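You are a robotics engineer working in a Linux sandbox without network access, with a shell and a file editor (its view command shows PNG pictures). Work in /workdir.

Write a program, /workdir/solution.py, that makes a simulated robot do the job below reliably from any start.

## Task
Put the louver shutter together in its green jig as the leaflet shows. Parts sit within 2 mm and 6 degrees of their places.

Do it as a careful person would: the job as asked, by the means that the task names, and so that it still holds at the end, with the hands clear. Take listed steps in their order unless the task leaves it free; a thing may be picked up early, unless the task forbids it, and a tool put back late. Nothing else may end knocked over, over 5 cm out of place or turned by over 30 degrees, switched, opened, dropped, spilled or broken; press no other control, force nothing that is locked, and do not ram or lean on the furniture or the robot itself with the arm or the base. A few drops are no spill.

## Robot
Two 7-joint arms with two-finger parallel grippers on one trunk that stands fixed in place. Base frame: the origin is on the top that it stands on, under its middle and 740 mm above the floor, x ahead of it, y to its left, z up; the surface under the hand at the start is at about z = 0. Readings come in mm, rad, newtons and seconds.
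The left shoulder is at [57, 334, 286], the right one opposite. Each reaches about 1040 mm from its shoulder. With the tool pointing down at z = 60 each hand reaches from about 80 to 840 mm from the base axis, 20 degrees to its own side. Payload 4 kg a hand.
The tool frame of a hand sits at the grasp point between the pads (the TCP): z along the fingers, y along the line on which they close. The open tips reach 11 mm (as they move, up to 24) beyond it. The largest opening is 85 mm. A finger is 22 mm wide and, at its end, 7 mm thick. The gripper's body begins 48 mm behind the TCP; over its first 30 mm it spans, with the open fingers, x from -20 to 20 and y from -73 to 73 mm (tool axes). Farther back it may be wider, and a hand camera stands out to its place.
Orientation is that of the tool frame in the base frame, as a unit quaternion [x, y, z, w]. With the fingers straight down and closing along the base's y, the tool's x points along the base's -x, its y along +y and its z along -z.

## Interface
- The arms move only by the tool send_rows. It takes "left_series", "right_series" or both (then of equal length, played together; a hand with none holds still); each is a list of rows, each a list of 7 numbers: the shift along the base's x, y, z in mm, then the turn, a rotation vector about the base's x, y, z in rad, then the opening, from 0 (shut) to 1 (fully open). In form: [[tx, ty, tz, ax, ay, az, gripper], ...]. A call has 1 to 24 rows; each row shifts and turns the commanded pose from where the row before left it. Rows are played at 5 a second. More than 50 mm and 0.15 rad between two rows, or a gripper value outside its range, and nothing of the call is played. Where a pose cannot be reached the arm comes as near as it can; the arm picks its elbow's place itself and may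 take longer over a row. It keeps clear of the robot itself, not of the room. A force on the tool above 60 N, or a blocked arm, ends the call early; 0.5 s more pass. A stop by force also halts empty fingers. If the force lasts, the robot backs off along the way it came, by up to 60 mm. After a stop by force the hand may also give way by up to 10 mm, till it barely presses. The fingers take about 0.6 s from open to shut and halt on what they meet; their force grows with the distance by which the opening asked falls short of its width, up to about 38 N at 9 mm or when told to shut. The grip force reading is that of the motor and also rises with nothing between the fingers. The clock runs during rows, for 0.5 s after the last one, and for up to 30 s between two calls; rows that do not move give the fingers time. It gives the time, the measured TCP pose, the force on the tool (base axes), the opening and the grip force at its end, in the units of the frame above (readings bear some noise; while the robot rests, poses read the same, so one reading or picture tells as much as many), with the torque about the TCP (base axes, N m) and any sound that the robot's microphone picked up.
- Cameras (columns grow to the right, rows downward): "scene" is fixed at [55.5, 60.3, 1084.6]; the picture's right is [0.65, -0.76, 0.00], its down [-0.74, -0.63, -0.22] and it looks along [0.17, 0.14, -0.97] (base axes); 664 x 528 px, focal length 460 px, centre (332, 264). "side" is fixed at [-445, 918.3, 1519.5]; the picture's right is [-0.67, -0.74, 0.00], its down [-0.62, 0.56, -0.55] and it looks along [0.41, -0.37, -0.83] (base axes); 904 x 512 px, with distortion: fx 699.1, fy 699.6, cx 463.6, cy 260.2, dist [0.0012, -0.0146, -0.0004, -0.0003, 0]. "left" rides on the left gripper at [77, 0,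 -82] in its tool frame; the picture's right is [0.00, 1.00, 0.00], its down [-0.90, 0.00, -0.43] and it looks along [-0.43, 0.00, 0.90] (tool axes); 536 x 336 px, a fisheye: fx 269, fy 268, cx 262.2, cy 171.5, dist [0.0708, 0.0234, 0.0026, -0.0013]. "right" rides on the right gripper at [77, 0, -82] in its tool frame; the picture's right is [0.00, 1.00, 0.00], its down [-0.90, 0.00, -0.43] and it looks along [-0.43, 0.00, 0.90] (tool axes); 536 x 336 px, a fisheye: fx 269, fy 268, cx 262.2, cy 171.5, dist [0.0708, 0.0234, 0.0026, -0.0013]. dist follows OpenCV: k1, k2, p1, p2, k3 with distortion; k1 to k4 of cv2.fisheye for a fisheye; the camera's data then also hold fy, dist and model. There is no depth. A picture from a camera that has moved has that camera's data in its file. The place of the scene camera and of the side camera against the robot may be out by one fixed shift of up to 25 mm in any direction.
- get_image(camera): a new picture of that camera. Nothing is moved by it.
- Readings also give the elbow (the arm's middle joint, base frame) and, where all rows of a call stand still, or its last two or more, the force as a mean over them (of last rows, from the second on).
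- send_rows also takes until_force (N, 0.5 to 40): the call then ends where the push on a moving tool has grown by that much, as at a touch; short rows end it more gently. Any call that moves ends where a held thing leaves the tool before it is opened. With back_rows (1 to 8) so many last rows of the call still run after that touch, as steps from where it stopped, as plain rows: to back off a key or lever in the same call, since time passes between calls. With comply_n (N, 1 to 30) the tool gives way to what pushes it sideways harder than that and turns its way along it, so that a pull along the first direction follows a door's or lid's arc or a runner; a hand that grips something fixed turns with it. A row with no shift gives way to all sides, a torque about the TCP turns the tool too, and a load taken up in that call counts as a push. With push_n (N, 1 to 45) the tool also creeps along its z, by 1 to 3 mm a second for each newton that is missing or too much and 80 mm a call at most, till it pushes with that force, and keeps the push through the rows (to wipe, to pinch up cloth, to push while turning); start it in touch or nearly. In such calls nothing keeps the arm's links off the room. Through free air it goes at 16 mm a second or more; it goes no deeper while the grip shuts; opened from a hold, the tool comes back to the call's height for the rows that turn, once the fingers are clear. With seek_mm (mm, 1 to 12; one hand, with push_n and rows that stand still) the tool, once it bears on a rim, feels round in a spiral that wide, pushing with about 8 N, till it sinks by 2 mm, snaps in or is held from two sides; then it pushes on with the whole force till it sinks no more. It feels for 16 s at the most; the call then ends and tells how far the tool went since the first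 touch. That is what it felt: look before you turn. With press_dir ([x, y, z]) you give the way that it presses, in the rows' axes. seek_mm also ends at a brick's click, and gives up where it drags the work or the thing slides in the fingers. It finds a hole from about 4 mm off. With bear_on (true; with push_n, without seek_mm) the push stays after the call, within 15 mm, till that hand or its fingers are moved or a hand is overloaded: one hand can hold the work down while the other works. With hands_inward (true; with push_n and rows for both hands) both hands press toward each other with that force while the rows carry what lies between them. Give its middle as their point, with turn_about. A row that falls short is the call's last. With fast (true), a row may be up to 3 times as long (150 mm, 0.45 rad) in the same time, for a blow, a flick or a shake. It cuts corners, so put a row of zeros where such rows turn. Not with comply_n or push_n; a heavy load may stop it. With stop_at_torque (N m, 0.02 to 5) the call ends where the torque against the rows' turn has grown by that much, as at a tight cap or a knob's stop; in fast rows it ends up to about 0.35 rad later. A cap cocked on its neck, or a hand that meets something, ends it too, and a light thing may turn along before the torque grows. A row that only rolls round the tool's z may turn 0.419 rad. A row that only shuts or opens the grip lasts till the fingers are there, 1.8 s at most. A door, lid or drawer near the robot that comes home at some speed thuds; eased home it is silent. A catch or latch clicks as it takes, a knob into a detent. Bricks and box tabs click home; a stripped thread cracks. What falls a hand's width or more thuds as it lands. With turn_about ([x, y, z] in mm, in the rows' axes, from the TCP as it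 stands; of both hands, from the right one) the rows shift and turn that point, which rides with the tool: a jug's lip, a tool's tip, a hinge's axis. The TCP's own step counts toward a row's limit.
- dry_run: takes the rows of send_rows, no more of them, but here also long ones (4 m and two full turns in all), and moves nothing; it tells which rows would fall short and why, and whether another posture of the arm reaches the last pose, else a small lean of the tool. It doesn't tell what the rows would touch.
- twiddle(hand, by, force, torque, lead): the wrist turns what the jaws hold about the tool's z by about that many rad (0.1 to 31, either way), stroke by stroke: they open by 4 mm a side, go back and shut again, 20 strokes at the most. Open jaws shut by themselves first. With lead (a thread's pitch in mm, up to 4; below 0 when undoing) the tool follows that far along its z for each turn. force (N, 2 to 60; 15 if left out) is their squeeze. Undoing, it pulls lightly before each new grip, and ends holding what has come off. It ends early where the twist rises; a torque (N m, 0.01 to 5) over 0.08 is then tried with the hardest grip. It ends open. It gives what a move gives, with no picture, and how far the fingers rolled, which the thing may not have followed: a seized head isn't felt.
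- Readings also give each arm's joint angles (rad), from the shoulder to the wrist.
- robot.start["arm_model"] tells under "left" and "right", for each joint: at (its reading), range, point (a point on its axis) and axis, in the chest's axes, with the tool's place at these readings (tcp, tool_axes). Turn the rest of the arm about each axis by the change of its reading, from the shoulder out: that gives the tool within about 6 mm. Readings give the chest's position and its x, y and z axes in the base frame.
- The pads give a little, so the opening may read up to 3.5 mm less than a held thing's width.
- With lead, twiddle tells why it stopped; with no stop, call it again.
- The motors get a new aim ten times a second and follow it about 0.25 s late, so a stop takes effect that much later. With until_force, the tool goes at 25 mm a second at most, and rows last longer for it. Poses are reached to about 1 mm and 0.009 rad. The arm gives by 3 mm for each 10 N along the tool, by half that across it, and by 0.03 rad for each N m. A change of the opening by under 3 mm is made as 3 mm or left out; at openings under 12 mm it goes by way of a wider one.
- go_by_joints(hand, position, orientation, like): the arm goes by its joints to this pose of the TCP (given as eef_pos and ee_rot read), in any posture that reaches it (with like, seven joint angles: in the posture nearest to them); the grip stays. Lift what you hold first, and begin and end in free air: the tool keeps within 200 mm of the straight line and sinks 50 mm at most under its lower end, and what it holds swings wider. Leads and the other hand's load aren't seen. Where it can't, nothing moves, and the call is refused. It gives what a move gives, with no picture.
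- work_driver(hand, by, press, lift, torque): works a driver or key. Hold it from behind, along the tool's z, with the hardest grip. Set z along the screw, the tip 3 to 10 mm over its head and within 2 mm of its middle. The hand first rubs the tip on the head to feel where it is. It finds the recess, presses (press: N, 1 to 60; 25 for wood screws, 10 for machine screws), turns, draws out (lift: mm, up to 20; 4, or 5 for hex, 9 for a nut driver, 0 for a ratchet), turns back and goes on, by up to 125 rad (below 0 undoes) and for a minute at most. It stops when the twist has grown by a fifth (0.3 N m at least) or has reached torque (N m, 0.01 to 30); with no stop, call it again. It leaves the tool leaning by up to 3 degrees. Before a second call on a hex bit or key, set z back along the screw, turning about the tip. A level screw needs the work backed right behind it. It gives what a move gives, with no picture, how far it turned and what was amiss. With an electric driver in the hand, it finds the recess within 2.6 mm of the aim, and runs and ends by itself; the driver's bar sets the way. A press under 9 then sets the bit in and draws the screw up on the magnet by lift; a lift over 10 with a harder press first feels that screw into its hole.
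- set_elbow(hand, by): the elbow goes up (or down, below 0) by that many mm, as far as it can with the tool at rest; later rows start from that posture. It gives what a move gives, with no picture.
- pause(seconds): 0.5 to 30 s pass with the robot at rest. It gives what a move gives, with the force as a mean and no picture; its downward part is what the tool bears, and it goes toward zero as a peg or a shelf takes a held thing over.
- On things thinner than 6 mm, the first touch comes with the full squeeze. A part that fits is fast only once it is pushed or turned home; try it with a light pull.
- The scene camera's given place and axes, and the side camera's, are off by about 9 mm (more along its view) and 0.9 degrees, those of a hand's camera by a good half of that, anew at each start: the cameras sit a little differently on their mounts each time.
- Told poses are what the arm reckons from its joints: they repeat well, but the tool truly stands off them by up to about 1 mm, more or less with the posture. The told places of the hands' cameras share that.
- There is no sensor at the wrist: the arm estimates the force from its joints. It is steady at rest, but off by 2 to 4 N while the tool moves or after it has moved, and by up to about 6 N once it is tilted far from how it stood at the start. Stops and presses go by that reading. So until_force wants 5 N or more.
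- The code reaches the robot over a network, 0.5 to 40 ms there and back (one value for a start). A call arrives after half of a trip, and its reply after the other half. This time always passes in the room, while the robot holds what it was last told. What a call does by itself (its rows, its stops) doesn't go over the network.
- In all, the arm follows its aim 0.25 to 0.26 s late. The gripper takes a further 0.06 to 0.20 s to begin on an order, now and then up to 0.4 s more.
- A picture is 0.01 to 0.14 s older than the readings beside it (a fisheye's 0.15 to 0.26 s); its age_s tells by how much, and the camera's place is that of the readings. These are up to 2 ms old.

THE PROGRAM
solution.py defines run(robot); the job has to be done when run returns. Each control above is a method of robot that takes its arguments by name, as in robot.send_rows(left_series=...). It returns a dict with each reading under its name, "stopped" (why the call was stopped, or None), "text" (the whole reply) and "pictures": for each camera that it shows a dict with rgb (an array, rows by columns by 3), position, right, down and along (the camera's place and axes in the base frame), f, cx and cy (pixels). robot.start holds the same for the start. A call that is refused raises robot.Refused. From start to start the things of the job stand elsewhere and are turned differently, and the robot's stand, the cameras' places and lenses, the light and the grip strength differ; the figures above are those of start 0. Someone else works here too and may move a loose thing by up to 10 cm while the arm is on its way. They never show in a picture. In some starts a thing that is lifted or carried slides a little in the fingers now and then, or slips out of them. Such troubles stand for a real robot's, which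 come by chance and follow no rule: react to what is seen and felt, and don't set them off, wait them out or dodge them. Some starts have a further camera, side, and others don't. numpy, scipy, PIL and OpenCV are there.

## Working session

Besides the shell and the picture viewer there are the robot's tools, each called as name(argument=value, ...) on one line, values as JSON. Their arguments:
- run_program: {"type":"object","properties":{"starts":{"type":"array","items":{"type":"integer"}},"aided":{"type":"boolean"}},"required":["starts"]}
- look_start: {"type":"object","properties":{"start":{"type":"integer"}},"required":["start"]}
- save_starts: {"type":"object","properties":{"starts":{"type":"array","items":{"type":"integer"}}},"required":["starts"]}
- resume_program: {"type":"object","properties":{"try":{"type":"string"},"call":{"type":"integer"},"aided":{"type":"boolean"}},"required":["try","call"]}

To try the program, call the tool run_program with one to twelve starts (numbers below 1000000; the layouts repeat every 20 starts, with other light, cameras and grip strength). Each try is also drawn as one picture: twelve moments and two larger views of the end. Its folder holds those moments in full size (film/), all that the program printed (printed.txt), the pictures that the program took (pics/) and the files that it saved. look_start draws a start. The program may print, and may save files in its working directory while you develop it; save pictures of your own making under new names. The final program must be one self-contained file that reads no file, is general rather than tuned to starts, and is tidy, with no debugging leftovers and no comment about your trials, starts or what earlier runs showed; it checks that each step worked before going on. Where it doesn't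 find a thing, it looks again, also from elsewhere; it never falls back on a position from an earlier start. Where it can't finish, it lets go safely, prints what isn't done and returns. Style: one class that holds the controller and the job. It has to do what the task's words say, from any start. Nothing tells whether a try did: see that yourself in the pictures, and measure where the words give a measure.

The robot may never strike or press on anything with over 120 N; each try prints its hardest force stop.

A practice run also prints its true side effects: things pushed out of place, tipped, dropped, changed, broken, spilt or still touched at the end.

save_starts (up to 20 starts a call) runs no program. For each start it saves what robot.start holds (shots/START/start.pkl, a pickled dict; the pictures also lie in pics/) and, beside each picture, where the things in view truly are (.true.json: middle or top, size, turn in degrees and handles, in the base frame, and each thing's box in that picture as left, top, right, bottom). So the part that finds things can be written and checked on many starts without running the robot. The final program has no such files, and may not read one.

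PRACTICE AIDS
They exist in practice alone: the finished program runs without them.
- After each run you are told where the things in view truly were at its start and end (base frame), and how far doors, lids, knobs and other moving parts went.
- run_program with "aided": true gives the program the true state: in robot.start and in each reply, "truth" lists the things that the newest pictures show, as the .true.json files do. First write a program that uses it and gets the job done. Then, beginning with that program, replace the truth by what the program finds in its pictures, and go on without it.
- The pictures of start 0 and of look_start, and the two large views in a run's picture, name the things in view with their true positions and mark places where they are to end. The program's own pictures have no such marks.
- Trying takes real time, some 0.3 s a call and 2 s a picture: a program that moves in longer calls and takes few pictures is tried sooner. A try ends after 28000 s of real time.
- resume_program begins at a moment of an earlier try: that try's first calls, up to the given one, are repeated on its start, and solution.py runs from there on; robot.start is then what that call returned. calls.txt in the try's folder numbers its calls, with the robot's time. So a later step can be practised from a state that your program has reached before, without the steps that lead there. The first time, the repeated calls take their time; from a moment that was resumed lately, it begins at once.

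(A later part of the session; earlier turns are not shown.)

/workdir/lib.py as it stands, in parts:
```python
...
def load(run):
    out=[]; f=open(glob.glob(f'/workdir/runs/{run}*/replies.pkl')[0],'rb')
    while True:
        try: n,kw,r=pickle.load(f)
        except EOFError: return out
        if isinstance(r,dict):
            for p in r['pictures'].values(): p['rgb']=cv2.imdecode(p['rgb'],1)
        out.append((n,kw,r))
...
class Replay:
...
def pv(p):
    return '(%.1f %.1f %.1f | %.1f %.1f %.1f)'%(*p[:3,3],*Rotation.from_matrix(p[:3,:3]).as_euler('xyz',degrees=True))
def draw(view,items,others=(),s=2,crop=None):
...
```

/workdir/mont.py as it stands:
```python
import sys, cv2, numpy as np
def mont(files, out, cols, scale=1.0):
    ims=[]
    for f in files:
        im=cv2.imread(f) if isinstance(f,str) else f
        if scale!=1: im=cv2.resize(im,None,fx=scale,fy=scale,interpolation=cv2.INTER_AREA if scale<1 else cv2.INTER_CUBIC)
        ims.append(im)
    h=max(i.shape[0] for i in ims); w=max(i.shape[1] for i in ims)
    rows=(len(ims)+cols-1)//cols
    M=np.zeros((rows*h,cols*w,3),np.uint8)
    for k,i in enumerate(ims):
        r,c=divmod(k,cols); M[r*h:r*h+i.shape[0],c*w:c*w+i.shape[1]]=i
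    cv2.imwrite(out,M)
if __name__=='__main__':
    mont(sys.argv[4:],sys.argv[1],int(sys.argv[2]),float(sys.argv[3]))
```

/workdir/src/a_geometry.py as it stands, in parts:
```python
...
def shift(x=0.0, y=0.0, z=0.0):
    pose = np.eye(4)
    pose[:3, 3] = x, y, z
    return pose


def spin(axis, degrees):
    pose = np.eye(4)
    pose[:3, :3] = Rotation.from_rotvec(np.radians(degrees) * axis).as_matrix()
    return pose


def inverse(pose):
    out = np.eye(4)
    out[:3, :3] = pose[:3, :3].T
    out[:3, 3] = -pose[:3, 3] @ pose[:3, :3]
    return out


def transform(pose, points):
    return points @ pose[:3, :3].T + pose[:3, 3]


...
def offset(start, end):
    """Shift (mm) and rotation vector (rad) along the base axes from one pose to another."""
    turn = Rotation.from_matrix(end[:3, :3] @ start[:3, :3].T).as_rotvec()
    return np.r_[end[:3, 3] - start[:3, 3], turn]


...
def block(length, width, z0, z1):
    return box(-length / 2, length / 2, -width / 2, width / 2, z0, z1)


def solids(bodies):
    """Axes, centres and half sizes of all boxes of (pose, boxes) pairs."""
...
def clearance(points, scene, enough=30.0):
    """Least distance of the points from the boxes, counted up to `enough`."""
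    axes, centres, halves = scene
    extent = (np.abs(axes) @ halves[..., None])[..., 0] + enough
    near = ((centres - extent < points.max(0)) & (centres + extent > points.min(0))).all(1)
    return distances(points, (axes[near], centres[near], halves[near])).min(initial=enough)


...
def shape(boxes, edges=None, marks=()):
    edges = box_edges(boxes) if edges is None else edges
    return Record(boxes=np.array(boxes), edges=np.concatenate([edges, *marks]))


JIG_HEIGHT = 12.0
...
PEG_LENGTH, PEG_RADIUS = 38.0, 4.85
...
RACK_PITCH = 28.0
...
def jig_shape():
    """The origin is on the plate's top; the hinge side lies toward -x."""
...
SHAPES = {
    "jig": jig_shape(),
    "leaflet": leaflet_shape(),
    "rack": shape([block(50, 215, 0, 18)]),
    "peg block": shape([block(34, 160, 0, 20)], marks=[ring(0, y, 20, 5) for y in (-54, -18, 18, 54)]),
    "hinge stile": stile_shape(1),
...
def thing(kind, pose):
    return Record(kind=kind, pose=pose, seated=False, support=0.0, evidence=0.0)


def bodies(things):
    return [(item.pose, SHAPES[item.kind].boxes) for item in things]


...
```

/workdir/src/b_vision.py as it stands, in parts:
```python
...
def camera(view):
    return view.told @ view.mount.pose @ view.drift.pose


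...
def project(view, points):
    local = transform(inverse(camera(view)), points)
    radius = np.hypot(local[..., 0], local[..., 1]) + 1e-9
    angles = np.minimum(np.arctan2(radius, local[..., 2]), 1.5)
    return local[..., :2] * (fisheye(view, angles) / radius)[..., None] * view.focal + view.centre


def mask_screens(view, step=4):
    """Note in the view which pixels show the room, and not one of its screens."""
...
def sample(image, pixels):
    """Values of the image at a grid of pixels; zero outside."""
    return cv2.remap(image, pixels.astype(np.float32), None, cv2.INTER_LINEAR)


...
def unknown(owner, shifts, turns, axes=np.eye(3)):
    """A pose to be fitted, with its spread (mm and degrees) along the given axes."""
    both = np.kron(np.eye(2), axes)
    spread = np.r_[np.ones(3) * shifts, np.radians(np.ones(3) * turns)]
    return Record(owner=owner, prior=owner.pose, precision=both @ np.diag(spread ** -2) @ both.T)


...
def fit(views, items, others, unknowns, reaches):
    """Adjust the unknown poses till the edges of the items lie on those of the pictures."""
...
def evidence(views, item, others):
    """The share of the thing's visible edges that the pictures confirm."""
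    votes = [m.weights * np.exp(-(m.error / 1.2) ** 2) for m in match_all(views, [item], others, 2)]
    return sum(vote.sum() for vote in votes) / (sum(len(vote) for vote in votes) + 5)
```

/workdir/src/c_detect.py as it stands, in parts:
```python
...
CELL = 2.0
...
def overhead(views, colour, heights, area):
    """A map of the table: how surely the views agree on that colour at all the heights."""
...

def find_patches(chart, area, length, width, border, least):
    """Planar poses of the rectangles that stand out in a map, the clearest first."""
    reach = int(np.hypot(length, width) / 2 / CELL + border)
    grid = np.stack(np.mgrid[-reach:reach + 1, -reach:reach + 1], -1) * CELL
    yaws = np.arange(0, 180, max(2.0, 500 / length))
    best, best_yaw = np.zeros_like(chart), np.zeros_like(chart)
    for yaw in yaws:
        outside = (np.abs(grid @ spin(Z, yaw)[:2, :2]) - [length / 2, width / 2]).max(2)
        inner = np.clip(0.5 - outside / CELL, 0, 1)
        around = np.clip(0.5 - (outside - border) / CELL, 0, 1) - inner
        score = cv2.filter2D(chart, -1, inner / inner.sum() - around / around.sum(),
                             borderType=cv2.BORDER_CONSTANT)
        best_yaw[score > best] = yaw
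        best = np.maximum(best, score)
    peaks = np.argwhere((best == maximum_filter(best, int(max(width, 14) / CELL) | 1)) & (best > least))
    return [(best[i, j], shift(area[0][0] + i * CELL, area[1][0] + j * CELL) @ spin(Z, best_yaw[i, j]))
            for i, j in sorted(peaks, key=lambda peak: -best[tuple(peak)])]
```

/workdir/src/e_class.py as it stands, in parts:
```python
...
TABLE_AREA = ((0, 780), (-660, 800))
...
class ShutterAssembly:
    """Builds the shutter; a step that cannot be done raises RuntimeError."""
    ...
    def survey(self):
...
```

View /workdir/v/a.png

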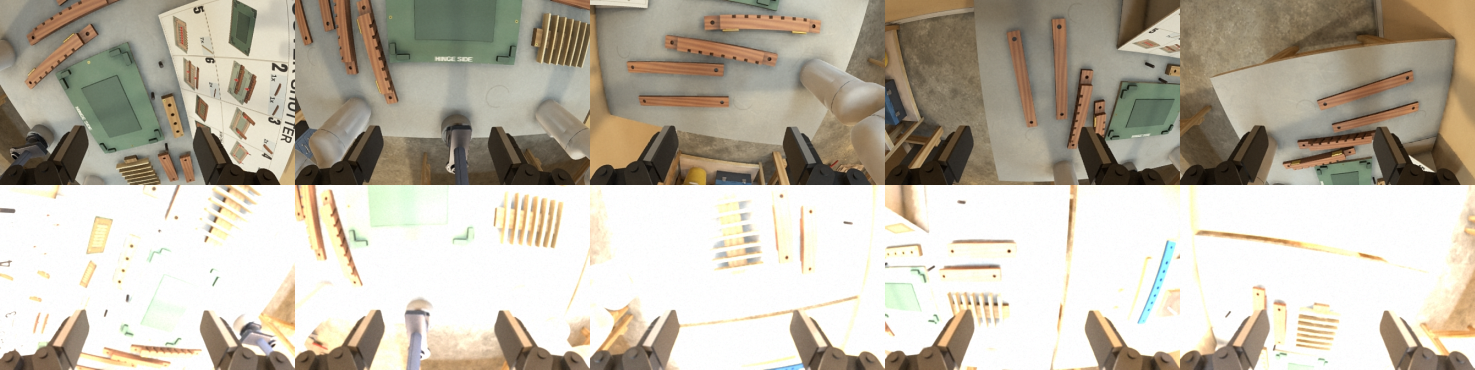

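```bash
cd /workdir; python3 - <<'E'
import pickle,numpy as np
for s in range(40):
    r=pickle.load(open(f'/workdir/shots/{s}/start.pkl','rb'))
    print(s,' '.join('%s %3d/%2d%%'%(k[:2],np.median(p['rgb']),100*(p['rgb'].min(2)>250).mean()) for k,p in sorted(r['pictures'].items())),end=' || ' if s%2==0 else '\n')
import glob,cv2
for d in sorted(glob.glob('runs/00[3-8]_*')):
    print(d,' '.join('%s%d'%(f.split('_')[-1][0],np.median(cv2.imread(f))) for f in sorted(glob.glob(d+'/pics/*.png'))))
E
cat runs/008_start7/pics/000_right.json; echo; cat $(ls runs/008_start7/pics/*right.json | sed -n 2p); python3 mont.py v/a.png 3 0.9 runs/008_start7/pics/000_right.png $(ls runs/008_start7/pics/*right.png | sed -n 2,3p)
```

```text
0 le 139/ 0% ri 147/ 0% sc 138/ 0% si 127/ 0% || 1 le 113/ 0% ri 121/ 0% sc 120/ 0% si 122/ 0%
2 le 128/ 0% ri 107/ 0% sc 137/ 0% si 121/ 0% || 3 le 147/ 0% ri 170/ 0% sc 130/ 0% si 118/ 0%
4 le 126/ 0% ri 131/ 0% sc 126/ 0% si 120/ 0% || 5 le 130/ 0% ri 143/ 0% sc 115/ 0% si 120/ 0%
6 le 144/ 0% ri 129/ 0% sc 131/ 0% si 127/ 0% || 7 le 124/ 0% ri 254/56% sc 123/ 0% si 113/ 0%
8 le 125/ 0% ri 134/ 0% sc 131/ 0% si 124/ 0% || 9 le 111/ 0% ri 120/ 0% sc 109/ 0% si 124/ 0%
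10 le 131/ 0% ri 137/ 0% sc 123/ 0% si 130/ 0% || 11 le 161/ 0% ri 138/ 0% sc 120/ 0% si 117/ 0%
12 le 123/ 0% ri 132/ 0% sc 120/ 0% si 132/ 0% || 13 le 134/ 0% ri 119/ 0% sc 118/ 0% si 139/ 0%
14 le 107/ 0% ri 124/ 0% sc 128/ 0% si 116/ 0% || 15 le 136/ 0% ri 129/ 0% sc 121/ 0% si 105/ 0%
16 le 156/ 2% ri 155/ 0% sc 143/ 0% si 142/ 0% || 17 le 138/ 0% ri 134/ 0% sc 128/ 0% si 132/ 0%
18 le 140/ 0% ri 123/ 0% sc 131/ 0% si 119/ 0% || 19 le 160/ 2% ri 149/ 0% sc 126/ 0% si 126/ 0%
20 le 126/ 0% ri 118/ 0% sc 129/ 0% si 123/ 0% || 21 le 137/ 0% ri 147/ 0% sc 138/ 0% si 126/ 0%
22 le 160/ 1% ri 132/ 0% sc 120/ 0% si 136/ 0% || 23 le 123/ 0% ri 125/ 0% sc 121/ 0% si 115/ 0%
24 le 132/ 0% ri 123/ 0% sc 124/ 0% si 125/ 0% || 25 le 129/ 0% ri 123/ 0% sc 144/ 0% si 121/ 0%
26 le 121/ 0% ri 133/ 0% sc 112/ 0% si 133/ 0% || 27 le 135/ 0% ri 152/ 0% sc 130/ 0% si 121/ 0%
28 le 113/ 0% ri 134/ 0% sc 127/ 0% si 104/ 0% || 29 le 138/ 0% ri 118/ 0% sc 128/ 0% si 120/ 0%
30 le 135/ 0% ri 132/ 0% sc 138/ 0% si 120/ 0% || 31 le 129/ 0% ri 155/ 0% sc 133/ 0% si 119/ 0%
32 le 144/ 0% ri 119/ 0% sc 120/ 0% si 125/ 0% || 33 le 134/ 0% ri 146/ 0% sc 119/ 0% si 114/ 0%
34 le 144/ 0% ri 136/ 0% sc 147/ 0% si 117/ 0% || 35 le 146/ 0% ri 137/ 0% sc 124/ 0% si 128/ 0%
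36 le 138/ 0% ri 134/ 0% sc 141/ 0% si 133/ 0% || 37 le 123/ 0% ri 121/ 0% sc 118/ 0% si 123/ 0%
38 le 148/ 0% ri 141/ 0% sc 151/ 0% si 129/ 0% || 39 le 145/ 0% ri 134/ 0% sc 147/ 0% si 133/ 0%
runs/003_start3 l147 r170 s130 s118 l168 l133 l128 l135 l133 l141 l120 l125 l124 r148 r136 r131 s128
runs/004_start3 l147 r170 s130 s118 l135 l123 l116 l113 l130 l138 l119 l116 l128 l136 l124 l125 l126 l130 l134 l127 l121 l120 r144 r135 r125 r154 r134 r128 r167 r163 r160 r159 r147
runs/006_start3 l147 r170 s130 s118 l127 l124 l125 l130 l149 l136 l130 l152 l118 r138 r139 r141 r136 r168 r156 l157 r147 l159 r141 l161 r158 l149 r145 l167
runs/007_start0 l139 r147 s138 s127 l140 l131 l134 l133 l134 r164 r162 r174 r175 r175 r134 r114 r115 l132 l121 l112
runs/007_start3 l147 r170 s130 s118 l151 l134 l143 l141 l133 r155 r144 r168 r165 r167 r143 r128 r137 l129 l125 l137
runs/008_start10 l131 r137 s123 s130 l150 l133 l141 l129 l142 r135 r139 r145 r132 r144 r116 r112 r109 l129 l120 l125
runs/008_start16 l156 r155 s143 s142 l150 l147 l148 l146 l138 r148 r137 r168 r162 r174 r126 r130 r128 l135 l138 l124
runs/008_start24 l132 r123 s124 s125 l156 l138 l136 l135 l131 r146 r135 r146 r147 r163 r131 r117 r130 l122 l113 l121
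runs/008_start31 l129 r155 s133 s119 l121 l131 l120 l116 l126 r151 r120 r148 r137 r145 r116 r120 r121 l115 l115 l125
runs/008_start32 l144 r119 s120 s125 l146 l146 l149 l136 l150 r133 r120 r139 r141 r141 r107 r97 r112 l120 l112 l137
runs/008_start7 l124 r254 s123 s113 l142 l125 l142 l118 l125 r254 r253 r254 r254 r254
{"position": [379.4, -293.5, 336.2], "right": [-0.001, 1.0, 0.0008], "down": [0.9028, 0.0005, 0.4301], "along": [0.4301, 0.0012, -0.9028], "f": 269.0, "cx": 262.2, "cy": 171.5, "fy": 268.0, "dist": [0.0708, 0.0234, 0.0026, -0.0013], "model": "fisheye", "age_s": 0.214}
{"position": [506.9, -212.1, 400.5], "right": [-0.9396, -0.3421, 0.0053], "down": [-0.3065, 0.8484, 0.4318], "along": [-0.1522, 0.4041, -0.902], "f": 269.0, "cx": 262.2, "cy": 171.5, "fy": 268.0, "dist": [0.0708, 0.0234, 0.0026, -0.0013], "model": "fisheye", "age_s": 0.219}
```

View /workdir/v/a.png

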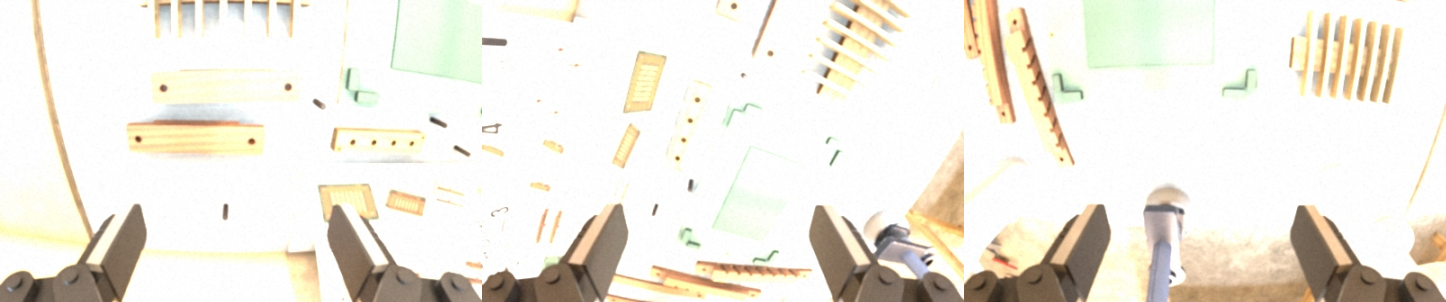

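```bash
cd /workdir; python3 - <<'E'
p='/workdir/src/a_geometry.py'; s=open(p).read()
s=s.replace('''    "jig": jig_shape(),
''','''    "jig": jig_shape(),
    "jig plate": shape(jig_shape().boxes[:2]),
''')
open(p,'w').write(s)
E
cat > t2.py <<'E'
from lib import *
RUNS=['007_start0','007_start3','008_start24','008_start10','008_start32','008_start16','008_start31']
out={}
for run in RUNS:
    job=ShutterAssembly(Replay(run)); t=time.time()
    V=job.survey()
    sc,pose=find_patches(overhead(V[:10], "green", [JIG_HEIGHT], TABLE_AREA), TABLE_AREA, 344, 238, 30, 0.4)[0]
    pose=shift(z=12)@pose@spin(Z,-90)
    if pose[0,0]<0: pose=pose@spin(Z,180)
    jig=thing('jig plate',pose)
    U=[unknown(jig,(20,20,.01),(.01,.01,3))]+[unknown(m,10,1) for m in job.mount.values()]
    fit(V[:10],[jig],[],U,(14,9,6))
    print(run,pv(jig.pose),[pv(m.pose) for m in job.mount.values()])
    for v in V: mask_screens(v)
    fit(V,[jig],[],U,(10,6,4))
    jig.kind='jig'
    U+=[unknown(v.drift,.4,.06) for v in V]
    for v in V: mask_screens(v)
    fit(V,[jig],[],U,(4,3,2,2))
    print('           ',pv(jig.pose),[pv(m.pose) for m in job.mount.values()],round(evidence(V,jig,[]),2),'drift',np.abs([offset(np.eye(4),v.drift.pose)*[1,1,1,1e3,1e3,1e3] for v in V]).max(0),round(time.time()-t,1))
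    leaf=thing('leaflet',jig.pose@shift(214,0,-12)@spin(Y,30))
    fit(V,[leaf],[jig],[unknown(leaf,(30,30,3),(.01,3,2))],(10,6,3))
    print('   leaflet',pv(inverse(jig.pose)@leaf.pose),round(evidence(V,leaf,[jig]),2))
    for v in V: v.screens=v.screens+bodies([leaf]); mask_screens(v)
    out[run]=(V,jig,leaf,job.robot.log)
    if run in('008_start32','008_start10'):
        A=((0,760),(-620,760))
        maps=[overhead(V,'red',[8],A),overhead(V,'tan',[30],A),overhead(V,'dark',[5],A),overhead(V,'dark',[8,19,30],A)]
        cv2.imwrite(f'v/{run}.png',np.hstack([np.dstack([maps[1]*0,maps[1],maps[0]])[::-1,::-1],np.dstack([maps[2],maps[3],maps[3]])[::-1,::-1]])*255)
for run,(V,jig,leaf,log) in out.items():
    tr={}
    for n,k,r in log:
        for t in r.get('truth',{}).get('things',[]) if isinstance(r.get('truth'),dict) else r.get('truth',[]): tr[(t['name'],tuple(t['centre']))]=t
    for v in V: v.rgb=v.rgb.astype(np.uint8)
    pickle.dump((V,jig,leaf,list(tr.values())),open(f'/tmp/{run}.pkl','wb'))
E
python3 t2.py | grep -v ^jig; python3 mont.py v/a.png 1 1 v/008_start32.png v/008_start10.png
```

```text
007_start0 (237.4 220.9 12.0 | 0.0 -0.0 0.1) ['(-0.5 -2.3 -11.3 | -0.2 0.7 -0.2)', '(-3.2 -0.7 -9.2 | -0.4 0.2 -0.0)']
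            (236.9 221.2 12.0 | 0.0 -0.0 0.1) ['(-1.6 -1.1 -11.4 | -0.0 0.8 -0.2)', '(-4.8 -1.1 -9.7 | -0.5 0.3 -0.0)'] 0.8 drift [0.55 0.36 0.37 1.25 1.18 2.67] 7.2
   leaflet (211.1 5.8 -16.7 | 0.0 28.5 -0.7) 0.27
007_start3 (336.2 20.0 12.0 | 0.0 -0.0 -0.0) ['(1.0 -2.7 5.8 | -0.1 0.3 -0.0)', '(-1.7 7.3 10.4 | -0.3 0.3 -0.4)']
            (336.6 19.9 12.0 | 0.0 0.0 0.0) ['(-1.3 -4.5 5.2 | -0.2 0.6 0.0)', '(-0.5 6.1 10.8 | -0.3 0.2 -0.4)'] 0.79 drift [0.41 0.48 0.25 1.31 1.35 1.12] 7.2
   leaflet (214.1 -0.2 -6.6 | 0.0 30.3 0.0) 0.92
008_start24 (287.4 119.7 12.0 | 0.0 -0.0 0.0) ['(3.4 -1.6 -4.2 | 0.2 0.2 -0.3)', '(-4.1 -1.0 -5.1 | -0.1 0.5 0.0)']
            (287.5 120.0 12.0 | 0.0 -0.0 0.0) ['(2.0 -1.8 -4.4 | 0.2 0.3 -0.3)', '(-4.8 -1.7 -5.2 | -0.2 0.5 0.1)'] 0.76 drift [0.46 0.42 0.26 0.84 0.93 0.79] 6.8
   leaflet (211.8 -12.8 -6.0 | -0.0 30.0 -0.6) 0.9
008_start10 (337.9 19.2 12.0 | -0.0 -0.0 0.0) ['(2.1 3.3 3.2 | -0.6 0.2 0.3)', '(4.5 6.6 -1.3 | -0.4 -0.3 0.2)']
            (337.6 19.5 12.0 | -0.0 -0.0 0.0) ['(1.5 1.8 2.8 | -0.7 0.3 0.4)', '(4.7 7.2 -0.3 | -0.4 -0.4 0.2)'] 0.8 drift [0.2  0.35 0.3  1.03 0.72 0.79] 7.1
   leaflet (214.1 0.1 -6.0 | -0.0 30.1 0.0) 0.93
008_start32 (335.9 220.0 12.0 | 0.0 -0.0 -0.1) ['(1.6 0.8 12.6 | -0.1 -0.4 0.2)', '(0.7 4.3 -5.2 | 0.3 0.1 -0.2)']
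            (336.9 220.1 12.0 | -0.0 0.0 0.0) ['(0.4 -0.1 13.4 | -0.1 -0.3 0.1)', '(-1.7 1.0 -4.9 | 0.1 0.2 -0.2)'] 0.73 drift [0.92 0.57 0.51 1.51 1.55 0.77] 6.8
   leaflet (214.0 -0.2 -6.1 | 0.0 30.2 -0.0) 0.9
008_start16 (336.8 20.0 12.0 | 0.0 -0.0 -0.0) ['(-0.1 2.6 0.4 | -0.3 1.0 0.4)', '(1.2 1.7 -14.7 | 0.8 0.1 -0.2)']
            (336.6 20.1 12.0 | -0.0 -0.0 -0.0) ['(-0.0 1.1 -0.1 | -0.5 1.0 0.4)', '(0.9 1.3 -15.0 | 0.7 0.1 -0.2)'] 0.78 drift [0.28 0.31 0.26 0.65 0.6  1.01] 7.0
   leaflet (205.3 6.0 -5.8 | -0.1 34.5 -2.7) 0.65
008_start31 (286.9 -31.9 12.0 | -0.0 -0.0 -0.1) ['(-2.1 1.9 -9.2 | -0.2 -0.2 -0.2)', '(6.0 -3.4 -5.1 | 0.3 0.6 0.4)']
            (287.1 -31.4 12.0 | -0.0 0.0 -0.1) ['(-3.3 0.6 -9.4 | -0.3 -0.1 -0.2)', '(7.1 -5.5 -5.9 | 0.1 0.5 0.4)'] 0.77 drift [0.48 0.44 0.5  1.62 1.26 1.26] 6.8
   leaflet (213.9 0.1 -6.0 | -0.0 30.4 0.0) 0.92[ WARN:0@35.576] global loadsave.cpp:1063 imwrite_ Unsupported depth image for selected encoder is fallbacked to CV_8U.
```

View /workdir/v/a.png

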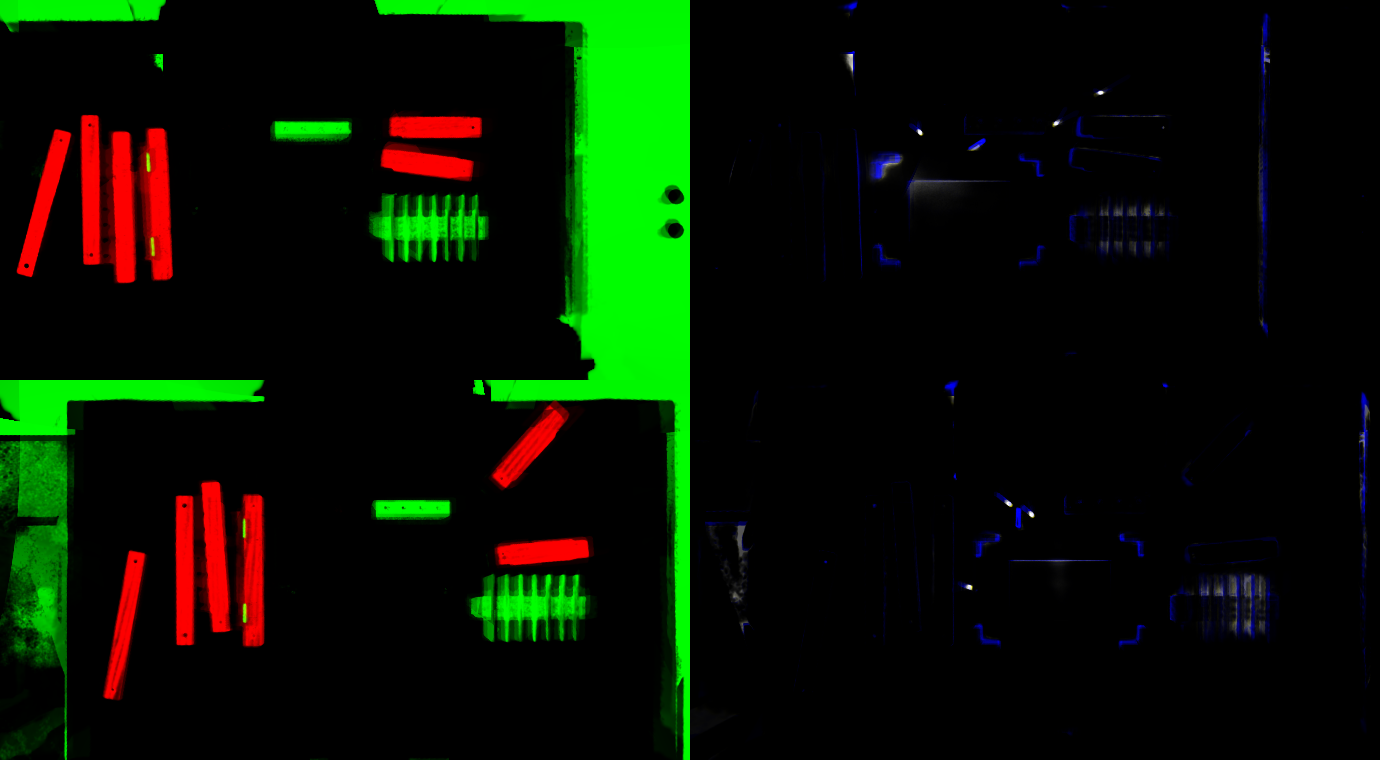

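```bash
cd /workdir; python3 - <<'E'
p='/workdir/src/c_detect.py'; s=open(p).read()
i=s.index('def find_patches')
s=s[:i]+'''def find_patches(chart, area, outline, border, least):
    """Planar poses at which the outline's boxes stand out in a map, the clearest first."""
    middles, halves = outline.mean(1)[:, :2], (outline[:, 1] - outline[:, 0])[:, :2] / 2
    extent = np.abs(outline[..., :2]).max((0, 1))
    reach = int((np.linalg.norm(extent) + border) / CELL) + 1
    grid = np.stack(np.mgrid[-reach:reach + 1, -reach:reach + 1], -1) * CELL
    best, best_yaw = np.zeros_like(chart), np.zeros_like(chart)
    for yaw in np.arange(0, 180, max(2.0, 250 / extent.max())):
        outside = (np.abs((grid @ spin(Z, yaw)[:2, :2])[:, :, None] - middles) - halves).max(3).min(2)
        inner = np.clip(0.5 - outside / CELL, 0, 1)
        around = np.clip(0.5 - (outside - border) / CELL, 0, 1) - inner
        score = cv2.filter2D(chart, -1, inner / inner.sum() - around / around.sum(),
                             borderType=cv2.BORDER_CONSTANT)
        best_yaw[score > best] = yaw
        best = np.maximum(best, score)
    peaks = np.argwhere((best == maximum_filter(best, int(extent.min() + 3) | 1)) & (best > least))
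    return [shift(area[0][0] + i * CELL, area[1][0] + j * CELL) @ spin(Z, best_yaw[i, j])
            for i, j in sorted(peaks, key=lambda peak: -best[tuple(peak)])]


def footprint(colour, heights, outline, border, least, guesses):
    return Record(colour=colour, heights=heights, outline=np.array(outline), border=border,
                  least=least, guesses=guesses)


RACK_PLACES = [shift(0, RACK_PITCH * k, 22) for k in range(-3, 4)]
FIXTURES = [
    footprint("tan", [31], [transform(place, SHAPES["slat"].boxes[0]) for place in RACK_PLACES], 11, 0.15,
              [("full rack", np.eye(4))]),
    footprint("tan", [15], [block(34, 160, 0, 0)], 10, 0.5, [("peg block", np.eye(4))]),
]
LOOSE_PARTS = [
    footprint("red", [8], [block(300, 34, 0, 0)], 10, 0.4,
              [("cover", shift(z=4.5))] + [(kind, shift(z=14) @ spin(Z, yaw))
                                           for kind in ("hinge stile", "plain stile") for yaw in (0, 180)]),
    footprint("red", [20], [block(190, 40, 0, 0)], 10, 0.4, [("rail", shift(z=14))]),
    footprint("dark", [8, 19, 30], [block(9, 9, 0, 0)], 6, 0.15, [("peg", shift(z=PEG_LENGTH / 2))]),
    footprint("dark", [5], [block(38, 9, 0, 0)], 5, 0.2, [("peg", shift(z=PEG_RADIUS) @ spin(Y, 90))]),
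]


def resting(item, spread=8.0):
    """The unknown of a thing that can only slide and turn on its support."""
    return unknown(item, (spread, spread, 0.05), (0.01, 0.01, spread))


def recognise(views, area, footprints, known):
    """The things in the area that the pictures confirm, apart from the known ones."""
    found = []
    for mark in footprints:
        chart = overhead(views, mark.colour, mark.heights, area)
        for patch in find_patches(chart, area, mark.outline, mark.border, mark.least)[:12]:
            if clearance(patch[None, :3, 3] + mark.heights[0] * Z, solids(bodies(known + found))) < 2:
                continue
            guesses = [thing(kind, patch @ rest) for kind, rest in mark.guesses]
            for guess in guesses:
                near = nearest_views(views, guess)
                fit(near, [guess], known + found, [resting(guess)], (5, 3, 2))
                guess.evidence = evidence(near, guess, known + found)
            best = max(guesses, key=lambda guess: guess.evidence)
            if DEBUG: print('   ', mark.colour, mark.heights, best.kind, best.pose[:3, 3], [round(g.evidence, 2) for g in guesses])
            if best.evidence > 0.4:
                found.append(best)
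    return found


def nearest_views(views, item, count=5):
    """The views that show most of the thing, from closest by."""
    def worth(view):
        points = transform(item.pose, SHAPES[item.kind].edges[::4, :3])
        shown = sample(view.clear, project(view, points)[None]).mean()
        return shown / np.linalg.norm(camera(view)[:3, 3] - item.pose[:3, 3])
    return sorted(views, key=worth, reverse=True)[:count]


DEBUG = False
'''
open(p,'w').write(s)
p='/workdir/src/a_geometry.py'; s=open(p).read()
s=s.replace('''    "peg block":''','''    "full rack": shape([block(50, 215, 0, 18)] + [block(136.8, 5.6, 9, 35) + RACK_PITCH * k * Y for k in range(-3, 4)]),
    "peg block":''')
open(p,'w').write(s)
E
cat > t3.py <<'E'
from lib import *
import lib; lib.DEBUG=True
RUNS=sys.argv[1:] or ['007_start0','007_start3','008_start24','008_start10','008_start32','008_start16','008_start31']
for run in RUNS:
    V,jig,leaf,tr=pickle.load(open(f'/tmp/{run}.pkl','rb'))
    for v in V: v.rgb=v.rgb.astype(np.float32); v.screens=v.screens[:-1]; mask_screens(v)
    t=time.time(); res=[]
    for dx in (180,214,250):
      for dy in range(-120,121,30):
        leaf=thing('leaflet',jig.pose@shift(dx,dy,-6)@spin(Y,30))
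        near=V[:10:1]
        fit(near,[leaf],[jig],[unknown(leaf,(20,20,.1),(.01,.01,1))],(12,6))
        res.append((evidence(near,leaf,[jig]),dx,dy,leaf))
    res.sort(key=lambda r:-r[0]); leaf=res[0][3]
    print(run,pv(inverse(jig.pose)@leaf.pose),[(round(r[0],2),r[1],r[2]) for r in res[:5]],round(time.time()-t,1))
    for v in V: v.screens=v.screens+bodies([leaf]); mask_screens(v)
    A=((0,jig.pose[0,3]+390),(-660,800))
    F=recognise(V,A,FIXTURES+LOOSE_PARTS,[jig,leaf])
    print('  time',round(time.time()-t,1))
    for f in F:
        b=min(tr,key=lambda t:np.linalg.norm(f.pose[:3,3]-t['centre']))
        if f.kind in('full rack','peg block'): print('   ',f.kind,pv(inverse(jig.pose)@f.pose),end='')
        else: print(' |',f.kind,b['name'][:8],(f.pose[:3,3]-b['centre']).round(1),end='')
    print()
E
python3 t3.py 007_start0 008_start10 008_start16
```

```text
007_start0 (185.3 -63.2 -6.0 | -0.0 30.0 -0.0) [(np.float64(0.33), 180, -60), (np.float64(0.33), 180, -120), (np.float64(0.32), 180, 0), (np.float64(0.31), 180, -90), (np.float64(0.3), 250, 0)] 0.5
    tan [31] full rack [ 202.3  -109.3    -0.02] [np.float64(0.88)]
    tan [15] peg block [407.51 131.26   0.01] [np.float64(0.96)]
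    tan [15] peg block [ 613.96 -579.62    0.  ] [np.float64(0.06)]
    tan [15] peg block [ 551.4  -645.23    0.  ] [np.float64(0.03)]
    red [8] cover [318.34 656.07   4.55] [np.float64(0.83), np.float64(0.34), np.float64(0.29), np.float64(0.3), np.float64(0.36)]
    red [8] cover [276.03 592.14   4.56] [np.float64(0.75), np.float64(0.33), np.float64(0.34), np.float64(0.33), np.float64(0.36)]
    red [8] plain stile [283.88 533.98  14.13] [np.float64(0.49), np.float64(0.57), np.float64(0.64), np.float64(0.83), np.float64(0.59)]
    red [8] hinge stile [204.53 451.81  14.1 ] [np.float64(0.42), np.float64(0.84), np.float64(0.61), np.float64(0.66), np.float64(0.68)]
    red [8] cover [ 342.77 -224.63    4.5 ] [np.float64(0.29), np.float64(0.21), np.float64(0.2), np.float64(0.19), np.float64(0.23)]
    red [8] cover [ 345.37 -166.48    4.5 ] [np.float64(0.26), np.float64(0.2), np.float64(0.23), np.float64(0.19), np.float64(0.23)]
    red [8] cover [ 344.21 -203.45    4.5 ] [np.float64(0.25), np.float64(0.2), np.float64(0.19), np.float64(0.19), np.float64(0.23)]
    red [8] cover [473.65 -92.95   4.5 ] [np.float64(0.3), np.float64(0.28), np.float64(0.25), np.float64(0.27), np.float64(0.29)]
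    red [20] rail [ 339.65 -199.3    14.  ] [np.float64(0.85)]
    red [20] rail [520.71 -79.63  13.99] [np.float64(0.88)]
    red [20] rail [375.18 656.45  14.  ] [np.float64(0.23)]
    red [20] rail [271.49 655.97  14.  ] [np.float64(0.19)]
    dark [8, 19, 30] peg [262.71  12.71  19.  ] [np.float64(0.91)]
    dark [8, 19, 30] peg [336.16 -12.96  19.  ] [np.float64(0.91)]
    dark [8, 19, 30] peg [349.79  19.23  19.  ] [np.float64(0.9)]
    dark [8, 19, 30] peg [365.77 -57.63  19.  ] [np.float64(0.84)]
    dark [8, 19, 30] peg [615.37 377.76  19.  ] [np.float64(0.37)]
    dark [8, 19, 30] peg [611.55 424.34  19.  ] [np.float64(0.46)]
    dark [8, 19, 30] peg [579.08 376.74  19.  ] [np.float64(0.28)]
    dark [8, 19, 30] peg [613.29 403.36  19.  ] [np.float64(0.4)]
    dark [8, 19, 30] peg [627.57 390.02  19.  ] [np.float64(0.03)]
    dark [8, 19, 30] peg [626.73 452.5   19.  ] [np.float64(0.17)]
    dark [8, 19, 30] peg [ 235.82 -151.61   19.  ] [np.float64(0.26)]
    dark [5] peg [614.95 381.47   4.85] [np.float64(0.57)]
    dark [5] peg [611.3  426.15   4.85] [np.float64(0.48)]
    dark [5] peg [ 559.74 -381.56    4.85] [np.float64(0.55)]
    dark [5] peg [ 525.45 -388.92    4.85] [np.float64(0.32)]
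    dark [5] peg [591.55 372.56   4.85] [np.float64(0.12)]
    dark [5] peg [258.91  -1.78   4.85] [np.float64(0.25)]
    dark [5] peg [ 245.79 -389.11    4.85] [np.float64(0.36)]
    dark [5] peg [345.94 -24.2    4.85] [np.float64(0.36)]
  time 10.2
    full rack (-35.2 -330.5 -12.0 | -0.0 -0.0 -0.1)    peg block (170.4 -90.3 -12.0 | -0.0 -0.0 -0.1) | cover cover st [-0.7  3.1 -0.5] | cover cover st [-1.   2.1 -0.4] | plain stile plain st [-0.1  2.   0.1] | hinge stile hinge st [-0.5 -1.2  0.1] | rail shutter  [0.7 0.7 0. ] | rail shutter  [ 0.7  1.4 -0. ] | peg corner p [0.7 0.7 0. ] | peg corner p [0.2 1.  0. ] | peg corner p [0.8 1.2 0. ] | peg corner p [-0.2  1.4  0. ] | peg plain st [ 327.6 -107.7    5. ] | peg plain st [ 329.3 -128.6    5. ] | peg plain st [ 331.  -150.5   -9.2] | peg plain st [ 327.3 -105.9   -9.2] | peg shutter  [ 220.7 -181.6   -9.2]
008_start10 (214.2 0.1 -6.0 | 0.0 30.0 -0.0) [(np.float64(0.92), 214, 0), (np.float64(0.61), 214, -30), (np.float64(0.59), 214, 30), (np.float64(0.55), 214, 60), (np.float64(0.53), 214, -90)] 0.4
    tan [31] full rack [ 302.61 -310.87    0.05] [np.float64(0.9)]
    tan [31] full rack [ 635.11 -593.81   -0.  ] [np.float64(0.06)]
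    tan [15] peg block [508.22 -70.65   0.05] [np.float64(0.91)]
    tan [15] peg block [669.92 724.75  -0.  ] [np.float64(0.08)]
    tan [15] peg block [709.72 694.78   0.  ] [np.float64(0.04)]
    red [8] cover [377.41 389.84   4.5 ] [np.float64(0.87), np.float64(0.34), np.float64(0.29), np.float64(0.32), np.float64(0.35)]
    red [8] cover [267.09 510.14   4.47] [np.float64(0.95), np.float64(0.35), np.float64(0.35), np.float64(0.38), np.float64(0.35)]
    red [8] plain stile [404.69 326.84  14.03] [np.float64(0.47), np.float64(0.64), np.float64(0.58), np.float64(0.63), np.float64(0.89)]
    red [8] hinge stile [377.67 251.73  14.09] [np.float64(0.45), np.float64(0.62), np.float64(0.88), np.float64(0.67), np.float64(0.68)]
    red [20] rail [ 414.06 -325.85   14.01] [np.float64(0.85)]
    red [20] rail [ 617.14 -296.41   14.03] [np.float64(0.88)]
    red [20] rail [433.06 388.93  14.  ] [np.float64(0.23)]
    red [20] rail [326.86 385.03  14.  ] [np.float64(0.24)]
    red [20] rail [319.6  504.56  13.99] [np.float64(0.28)]
    red [20] rail [371.64 386.09  14.01] [np.float64(0.22)]
    red [20] rail [223.61 522.33  13.99] [np.float64(0.3)]
    dark [8, 19, 30] peg [490.05  75.94  19.  ] [np.float64(0.89)]
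    dark [8, 19, 30] peg [344.28 199.52  19.  ] [np.float64(0.93)]
    dark [8, 19, 30] peg [511.63 121.32  19.01] [np.float64(0.88)]
    dark [8, 19, 30] peg [461.29 658.63  19.  ] [np.float64(0.47)]
    dark [8, 19, 30] peg [441.62 658.64  19.  ] [np.float64(0.53)]
    dark [8, 19, 30] peg [329.06 670.33  19.  ] [np.float64(0.12)]
    dark [8, 19, 30] peg [ 697.18 -593.31   19.  ] [np.float64(0.23)]
    dark [8, 19, 30] peg [ 644.14 -584.59   19.  ] [np.float64(0.35)]
    dark [8, 19, 30] peg [ 331.54 -302.57   19.  ] [np.float64(0.27)]
    dark [8, 19, 30] peg [ 633.83 -584.63   19.  ] [np.float64(0.27)]
    dark [8, 19, 30] peg [ 272.35 -358.41   19.  ] [np.float64(0.33)]
    dark [8, 19, 30] peg [ 272.42 -330.61   19.  ] [np.float64(0.22)]
    dark [5] peg [483.81 102.48   4.85] [np.float64(0.9)]
    dark [5] peg [521.67 133.7    4.85] [np.float64(0.45)]
    dark [5] peg [ 698.65 -595.62    4.85] [np.float64(0.37)]
    dark [5] peg [ 643.79 -595.97    4.85] [np.float64(0.4)]
    dark [5] peg [499.85  87.78   4.85] [np.float64(0.36)]
    dark [5] peg [ 527.75 -584.56    4.85] [np.float64(0.65)]
    dark [5] peg [506.62 114.62   4.85] [np.float64(0.48)]
    dark [5] peg [348.45 211.23   4.85] [np.float64(0.48)]
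  time 9.6
    full rack (-35.1 -330.3 -12.0 | 0.0 0.0 0.1)    peg block (170.6 -90.2 -12.0 | 0.0 0.0 -0.0) | cover cover st [ 0.4 -0.2 -0.5] | cover cover st [ 0.1  0.1 -0.5] | plain stile plain st [ 0.7 -0.2  0. ] | hinge stile hinge st [ 0.7 -3.3  0.1] | rail shutter  [ 0.1 -0.9  0. ] | rail shutter  [ 1.1 -1.4  0. ] | peg corner p [ 1.  -0.1  0. ] | peg corner p [ 0.3 -0.5  0. ] | peg corner p [ 0.6 -0.7  0. ] | peg cover st [194.3 148.6  14. ] | peg cover st [174.6 148.6  14. ] | peg corner p [ 0.8 -0.5 -0.1] | peg corner p [ 10.7  11.7 -14.1] | peg shutter  [  27.8 -301.    -9.2] | peg shutter  [ 113.7 -259.6   -9.2] | peg corner p [ -4.4  -7.4 -14.1] | peg corner p [  4.4  11.2 -14.1]
008_start16 (209.3 90.0 -6.0 | 0.0 30.0 -2.6) [(np.float64(0.55), 214, 90), (np.float64(0.5), 214, 120), (np.float64(0.35), 214, 30), (np.float64(0.32), 250, 30), (np.float64(0.25), 180, 30)] 0.4
    tan [31] full rack [ 301.56 -310.03    0.09] [np.float64(0.88)]
    tan [31] full rack [ 638.56 -592.63   -0.  ] [np.float64(0.05)]
    tan [15] peg block [506.92 -70.11   0.04] [np.float64(0.93)]
    tan [15] peg block [709.64 702.69  -0.  ] [np.float64(0.07)]
    red [8] cover [461.08 527.99   4.51] [np.float64(0.92), np.float64(0.33), np.float64(0.32), np.float64(0.35), np.float64(0.34)]
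    red [8] cover [493.13 393.2    4.52] [np.float64(0.87), np.float64(0.31), np.float64(0.32), np.float64(0.34), np.float64(0.33)]
    red [8] plain stile [267.64 302.8   14.06] [np.float64(0.46), np.float64(0.62), np.float64(0.54), np.float64(0.59), np.float64(0.87)]
    red [8] hinge stile [169.22 225.6   14.06] [np.float64(0.52), np.float64(0.59), np.float64(0.83), np.float64(0.64), np.float64(0.65)]
    red [8] hinge stile [ 429.33 -354.38   14.  ] [np.float64(0.14), np.float64(0.18), np.float64(0.19), np.float64(0.13), np.float64(0.16)]
    red [8] plain stile [ 426.7  -407.88   14.  ] [np.float64(0.17), np.float64(0.16), np.float64(0.15), np.float64(0.15), np.float64(0.18)]
    red [20] rail [ 427.23 -359.75   14.01] [np.float64(0.83)]
    red [20] rail [ 522.4  -351.5    14.04] [np.float64(0.85)]
    red [20] rail [514.35 524.11  14.  ] [np.float64(0.21)]
    red [20] rail [407.32 532.36  14.  ] [np.float64(0.31)]
    red [20] rail [440.31 404.9   14.  ] [np.float64(0.23)]
    dark [8, 19, 30] peg [487.09  78.9   19.  ] [np.float64(0.88)]
    dark [8, 19, 30] peg [209.58  -4.66  19.  ] [np.float64(0.91)]
    dark [8, 19, 30] peg [ 380.47 -158.62   19.  ] [np.float64(0.89)]
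    dark [8, 19, 30] peg [ 510.17 -222.1    19.  ] [np.float64(0.85)]
    dark [8, 19, 30] peg [327.55 671.58  19.  ] [np.float64(0.09)]
    dark [8, 19, 30] peg [265.4  657.21  19.  ] [np.float64(0.13)]
    dark [8, 19, 30] peg [ 643.78 -584.24   19.  ] [np.float64(0.47)]
    dark [8, 19, 30] peg [ 660.68 -584.1    19.  ] [np.float64(0.42)]
    dark [8, 19, 30] peg [423.8  658.99  19.  ] [np.float64(0.53)]
    dark [8, 19, 30] peg [ 331.63 -356.68   19.  ] [np.float64(0.32)]
    dark [8, 19, 30] peg [ 331.24 -326.95   19.  ] [np.float64(0.3)]
    dark [8, 19, 30] peg [ 694.84 -595.48   19.  ] [np.float64(0.15)]
    dark [5] peg [ 654.   -595.34    4.85] [np.float64(0.49)]
    dark [5] peg [497.77  91.2    4.85] [np.float64(0.4)]
    dark [5] peg [ 386.76 -167.53    4.85] [np.float64(0.26)]
    dark [5] peg [ 614.96 -589.54    4.85] [np.float64(0.29)]
    dark [5] peg [ 717.5  -587.51    4.85] [np.float64(0.32)]
    dark [5] peg [ 559.82 -584.22    4.85] [np.float64(0.49)]
    dark [5] peg [203.53  -3.26   4.85] [np.float64(0.21)]
  time 9.0
    full rack (-35.0 -330.2 -11.9 | 0.0 0.0 0.1)    peg block (170.3 -90.2 -12.0 | 0.0 0.0 -0.1) | cover cover st [ 0.1 -0.  -0.5] | cover cover st [ 0.1  0.2 -0.5] | plain stile plain st [-0.4  0.8  0.1] | hinge stile hinge st [ 0.2 -2.4  0.1] | rail shutter  [0.2 0.3 0. ] | rail shutter  [-0.6  0.5  0. ] | peg corner p [ 0.1 -0.1  0. ] | peg corner p [-0.4  0.3  0. ] | peg corner p [-0.5  0.4  0. ] | peg corner p [-0.8 -0.1  0. ] | peg shutter  [ 120.8 -232.2    5. ] | peg shutter  [ 137.7 -232.1    5. ] | peg cover st [-37.2 131.   14. ] | peg shutter  [ 131.  -243.3   -9.2] | peg shutter  [  36.8 -232.2   -9.2]
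```

```bash
cd /workdir; cat > t4.py <<'E'
from lib import *
from mont import mont
ims=[]
for run in ['007_start0','008_start16']:
    V,jig,leaf,tr=pickle.load(open(f'/tmp/{run}.pkl','rb'))
    for v in V: v.rgb=v.rgb.astype(np.float32); v.screens=v.screens[:-1]; mask_screens(v)
    leaf=thing('leaflet',jig.pose@shift(214,0,-6)@spin(Y,30))
    for k in (0,2,3):
        im=draw(V[k],[],[],1)
        for a in project(V[k],transform(leaf.pose,SHAPES['leaflet'].edges[:,:3])): cv2.circle(im,tuple(a.astype(int)),1,(0,0,255),-1)
        ims.append(im)
mont(ims,'v/a.png',3,1)
E
python3 t4.py
```

```text
(no output)
```

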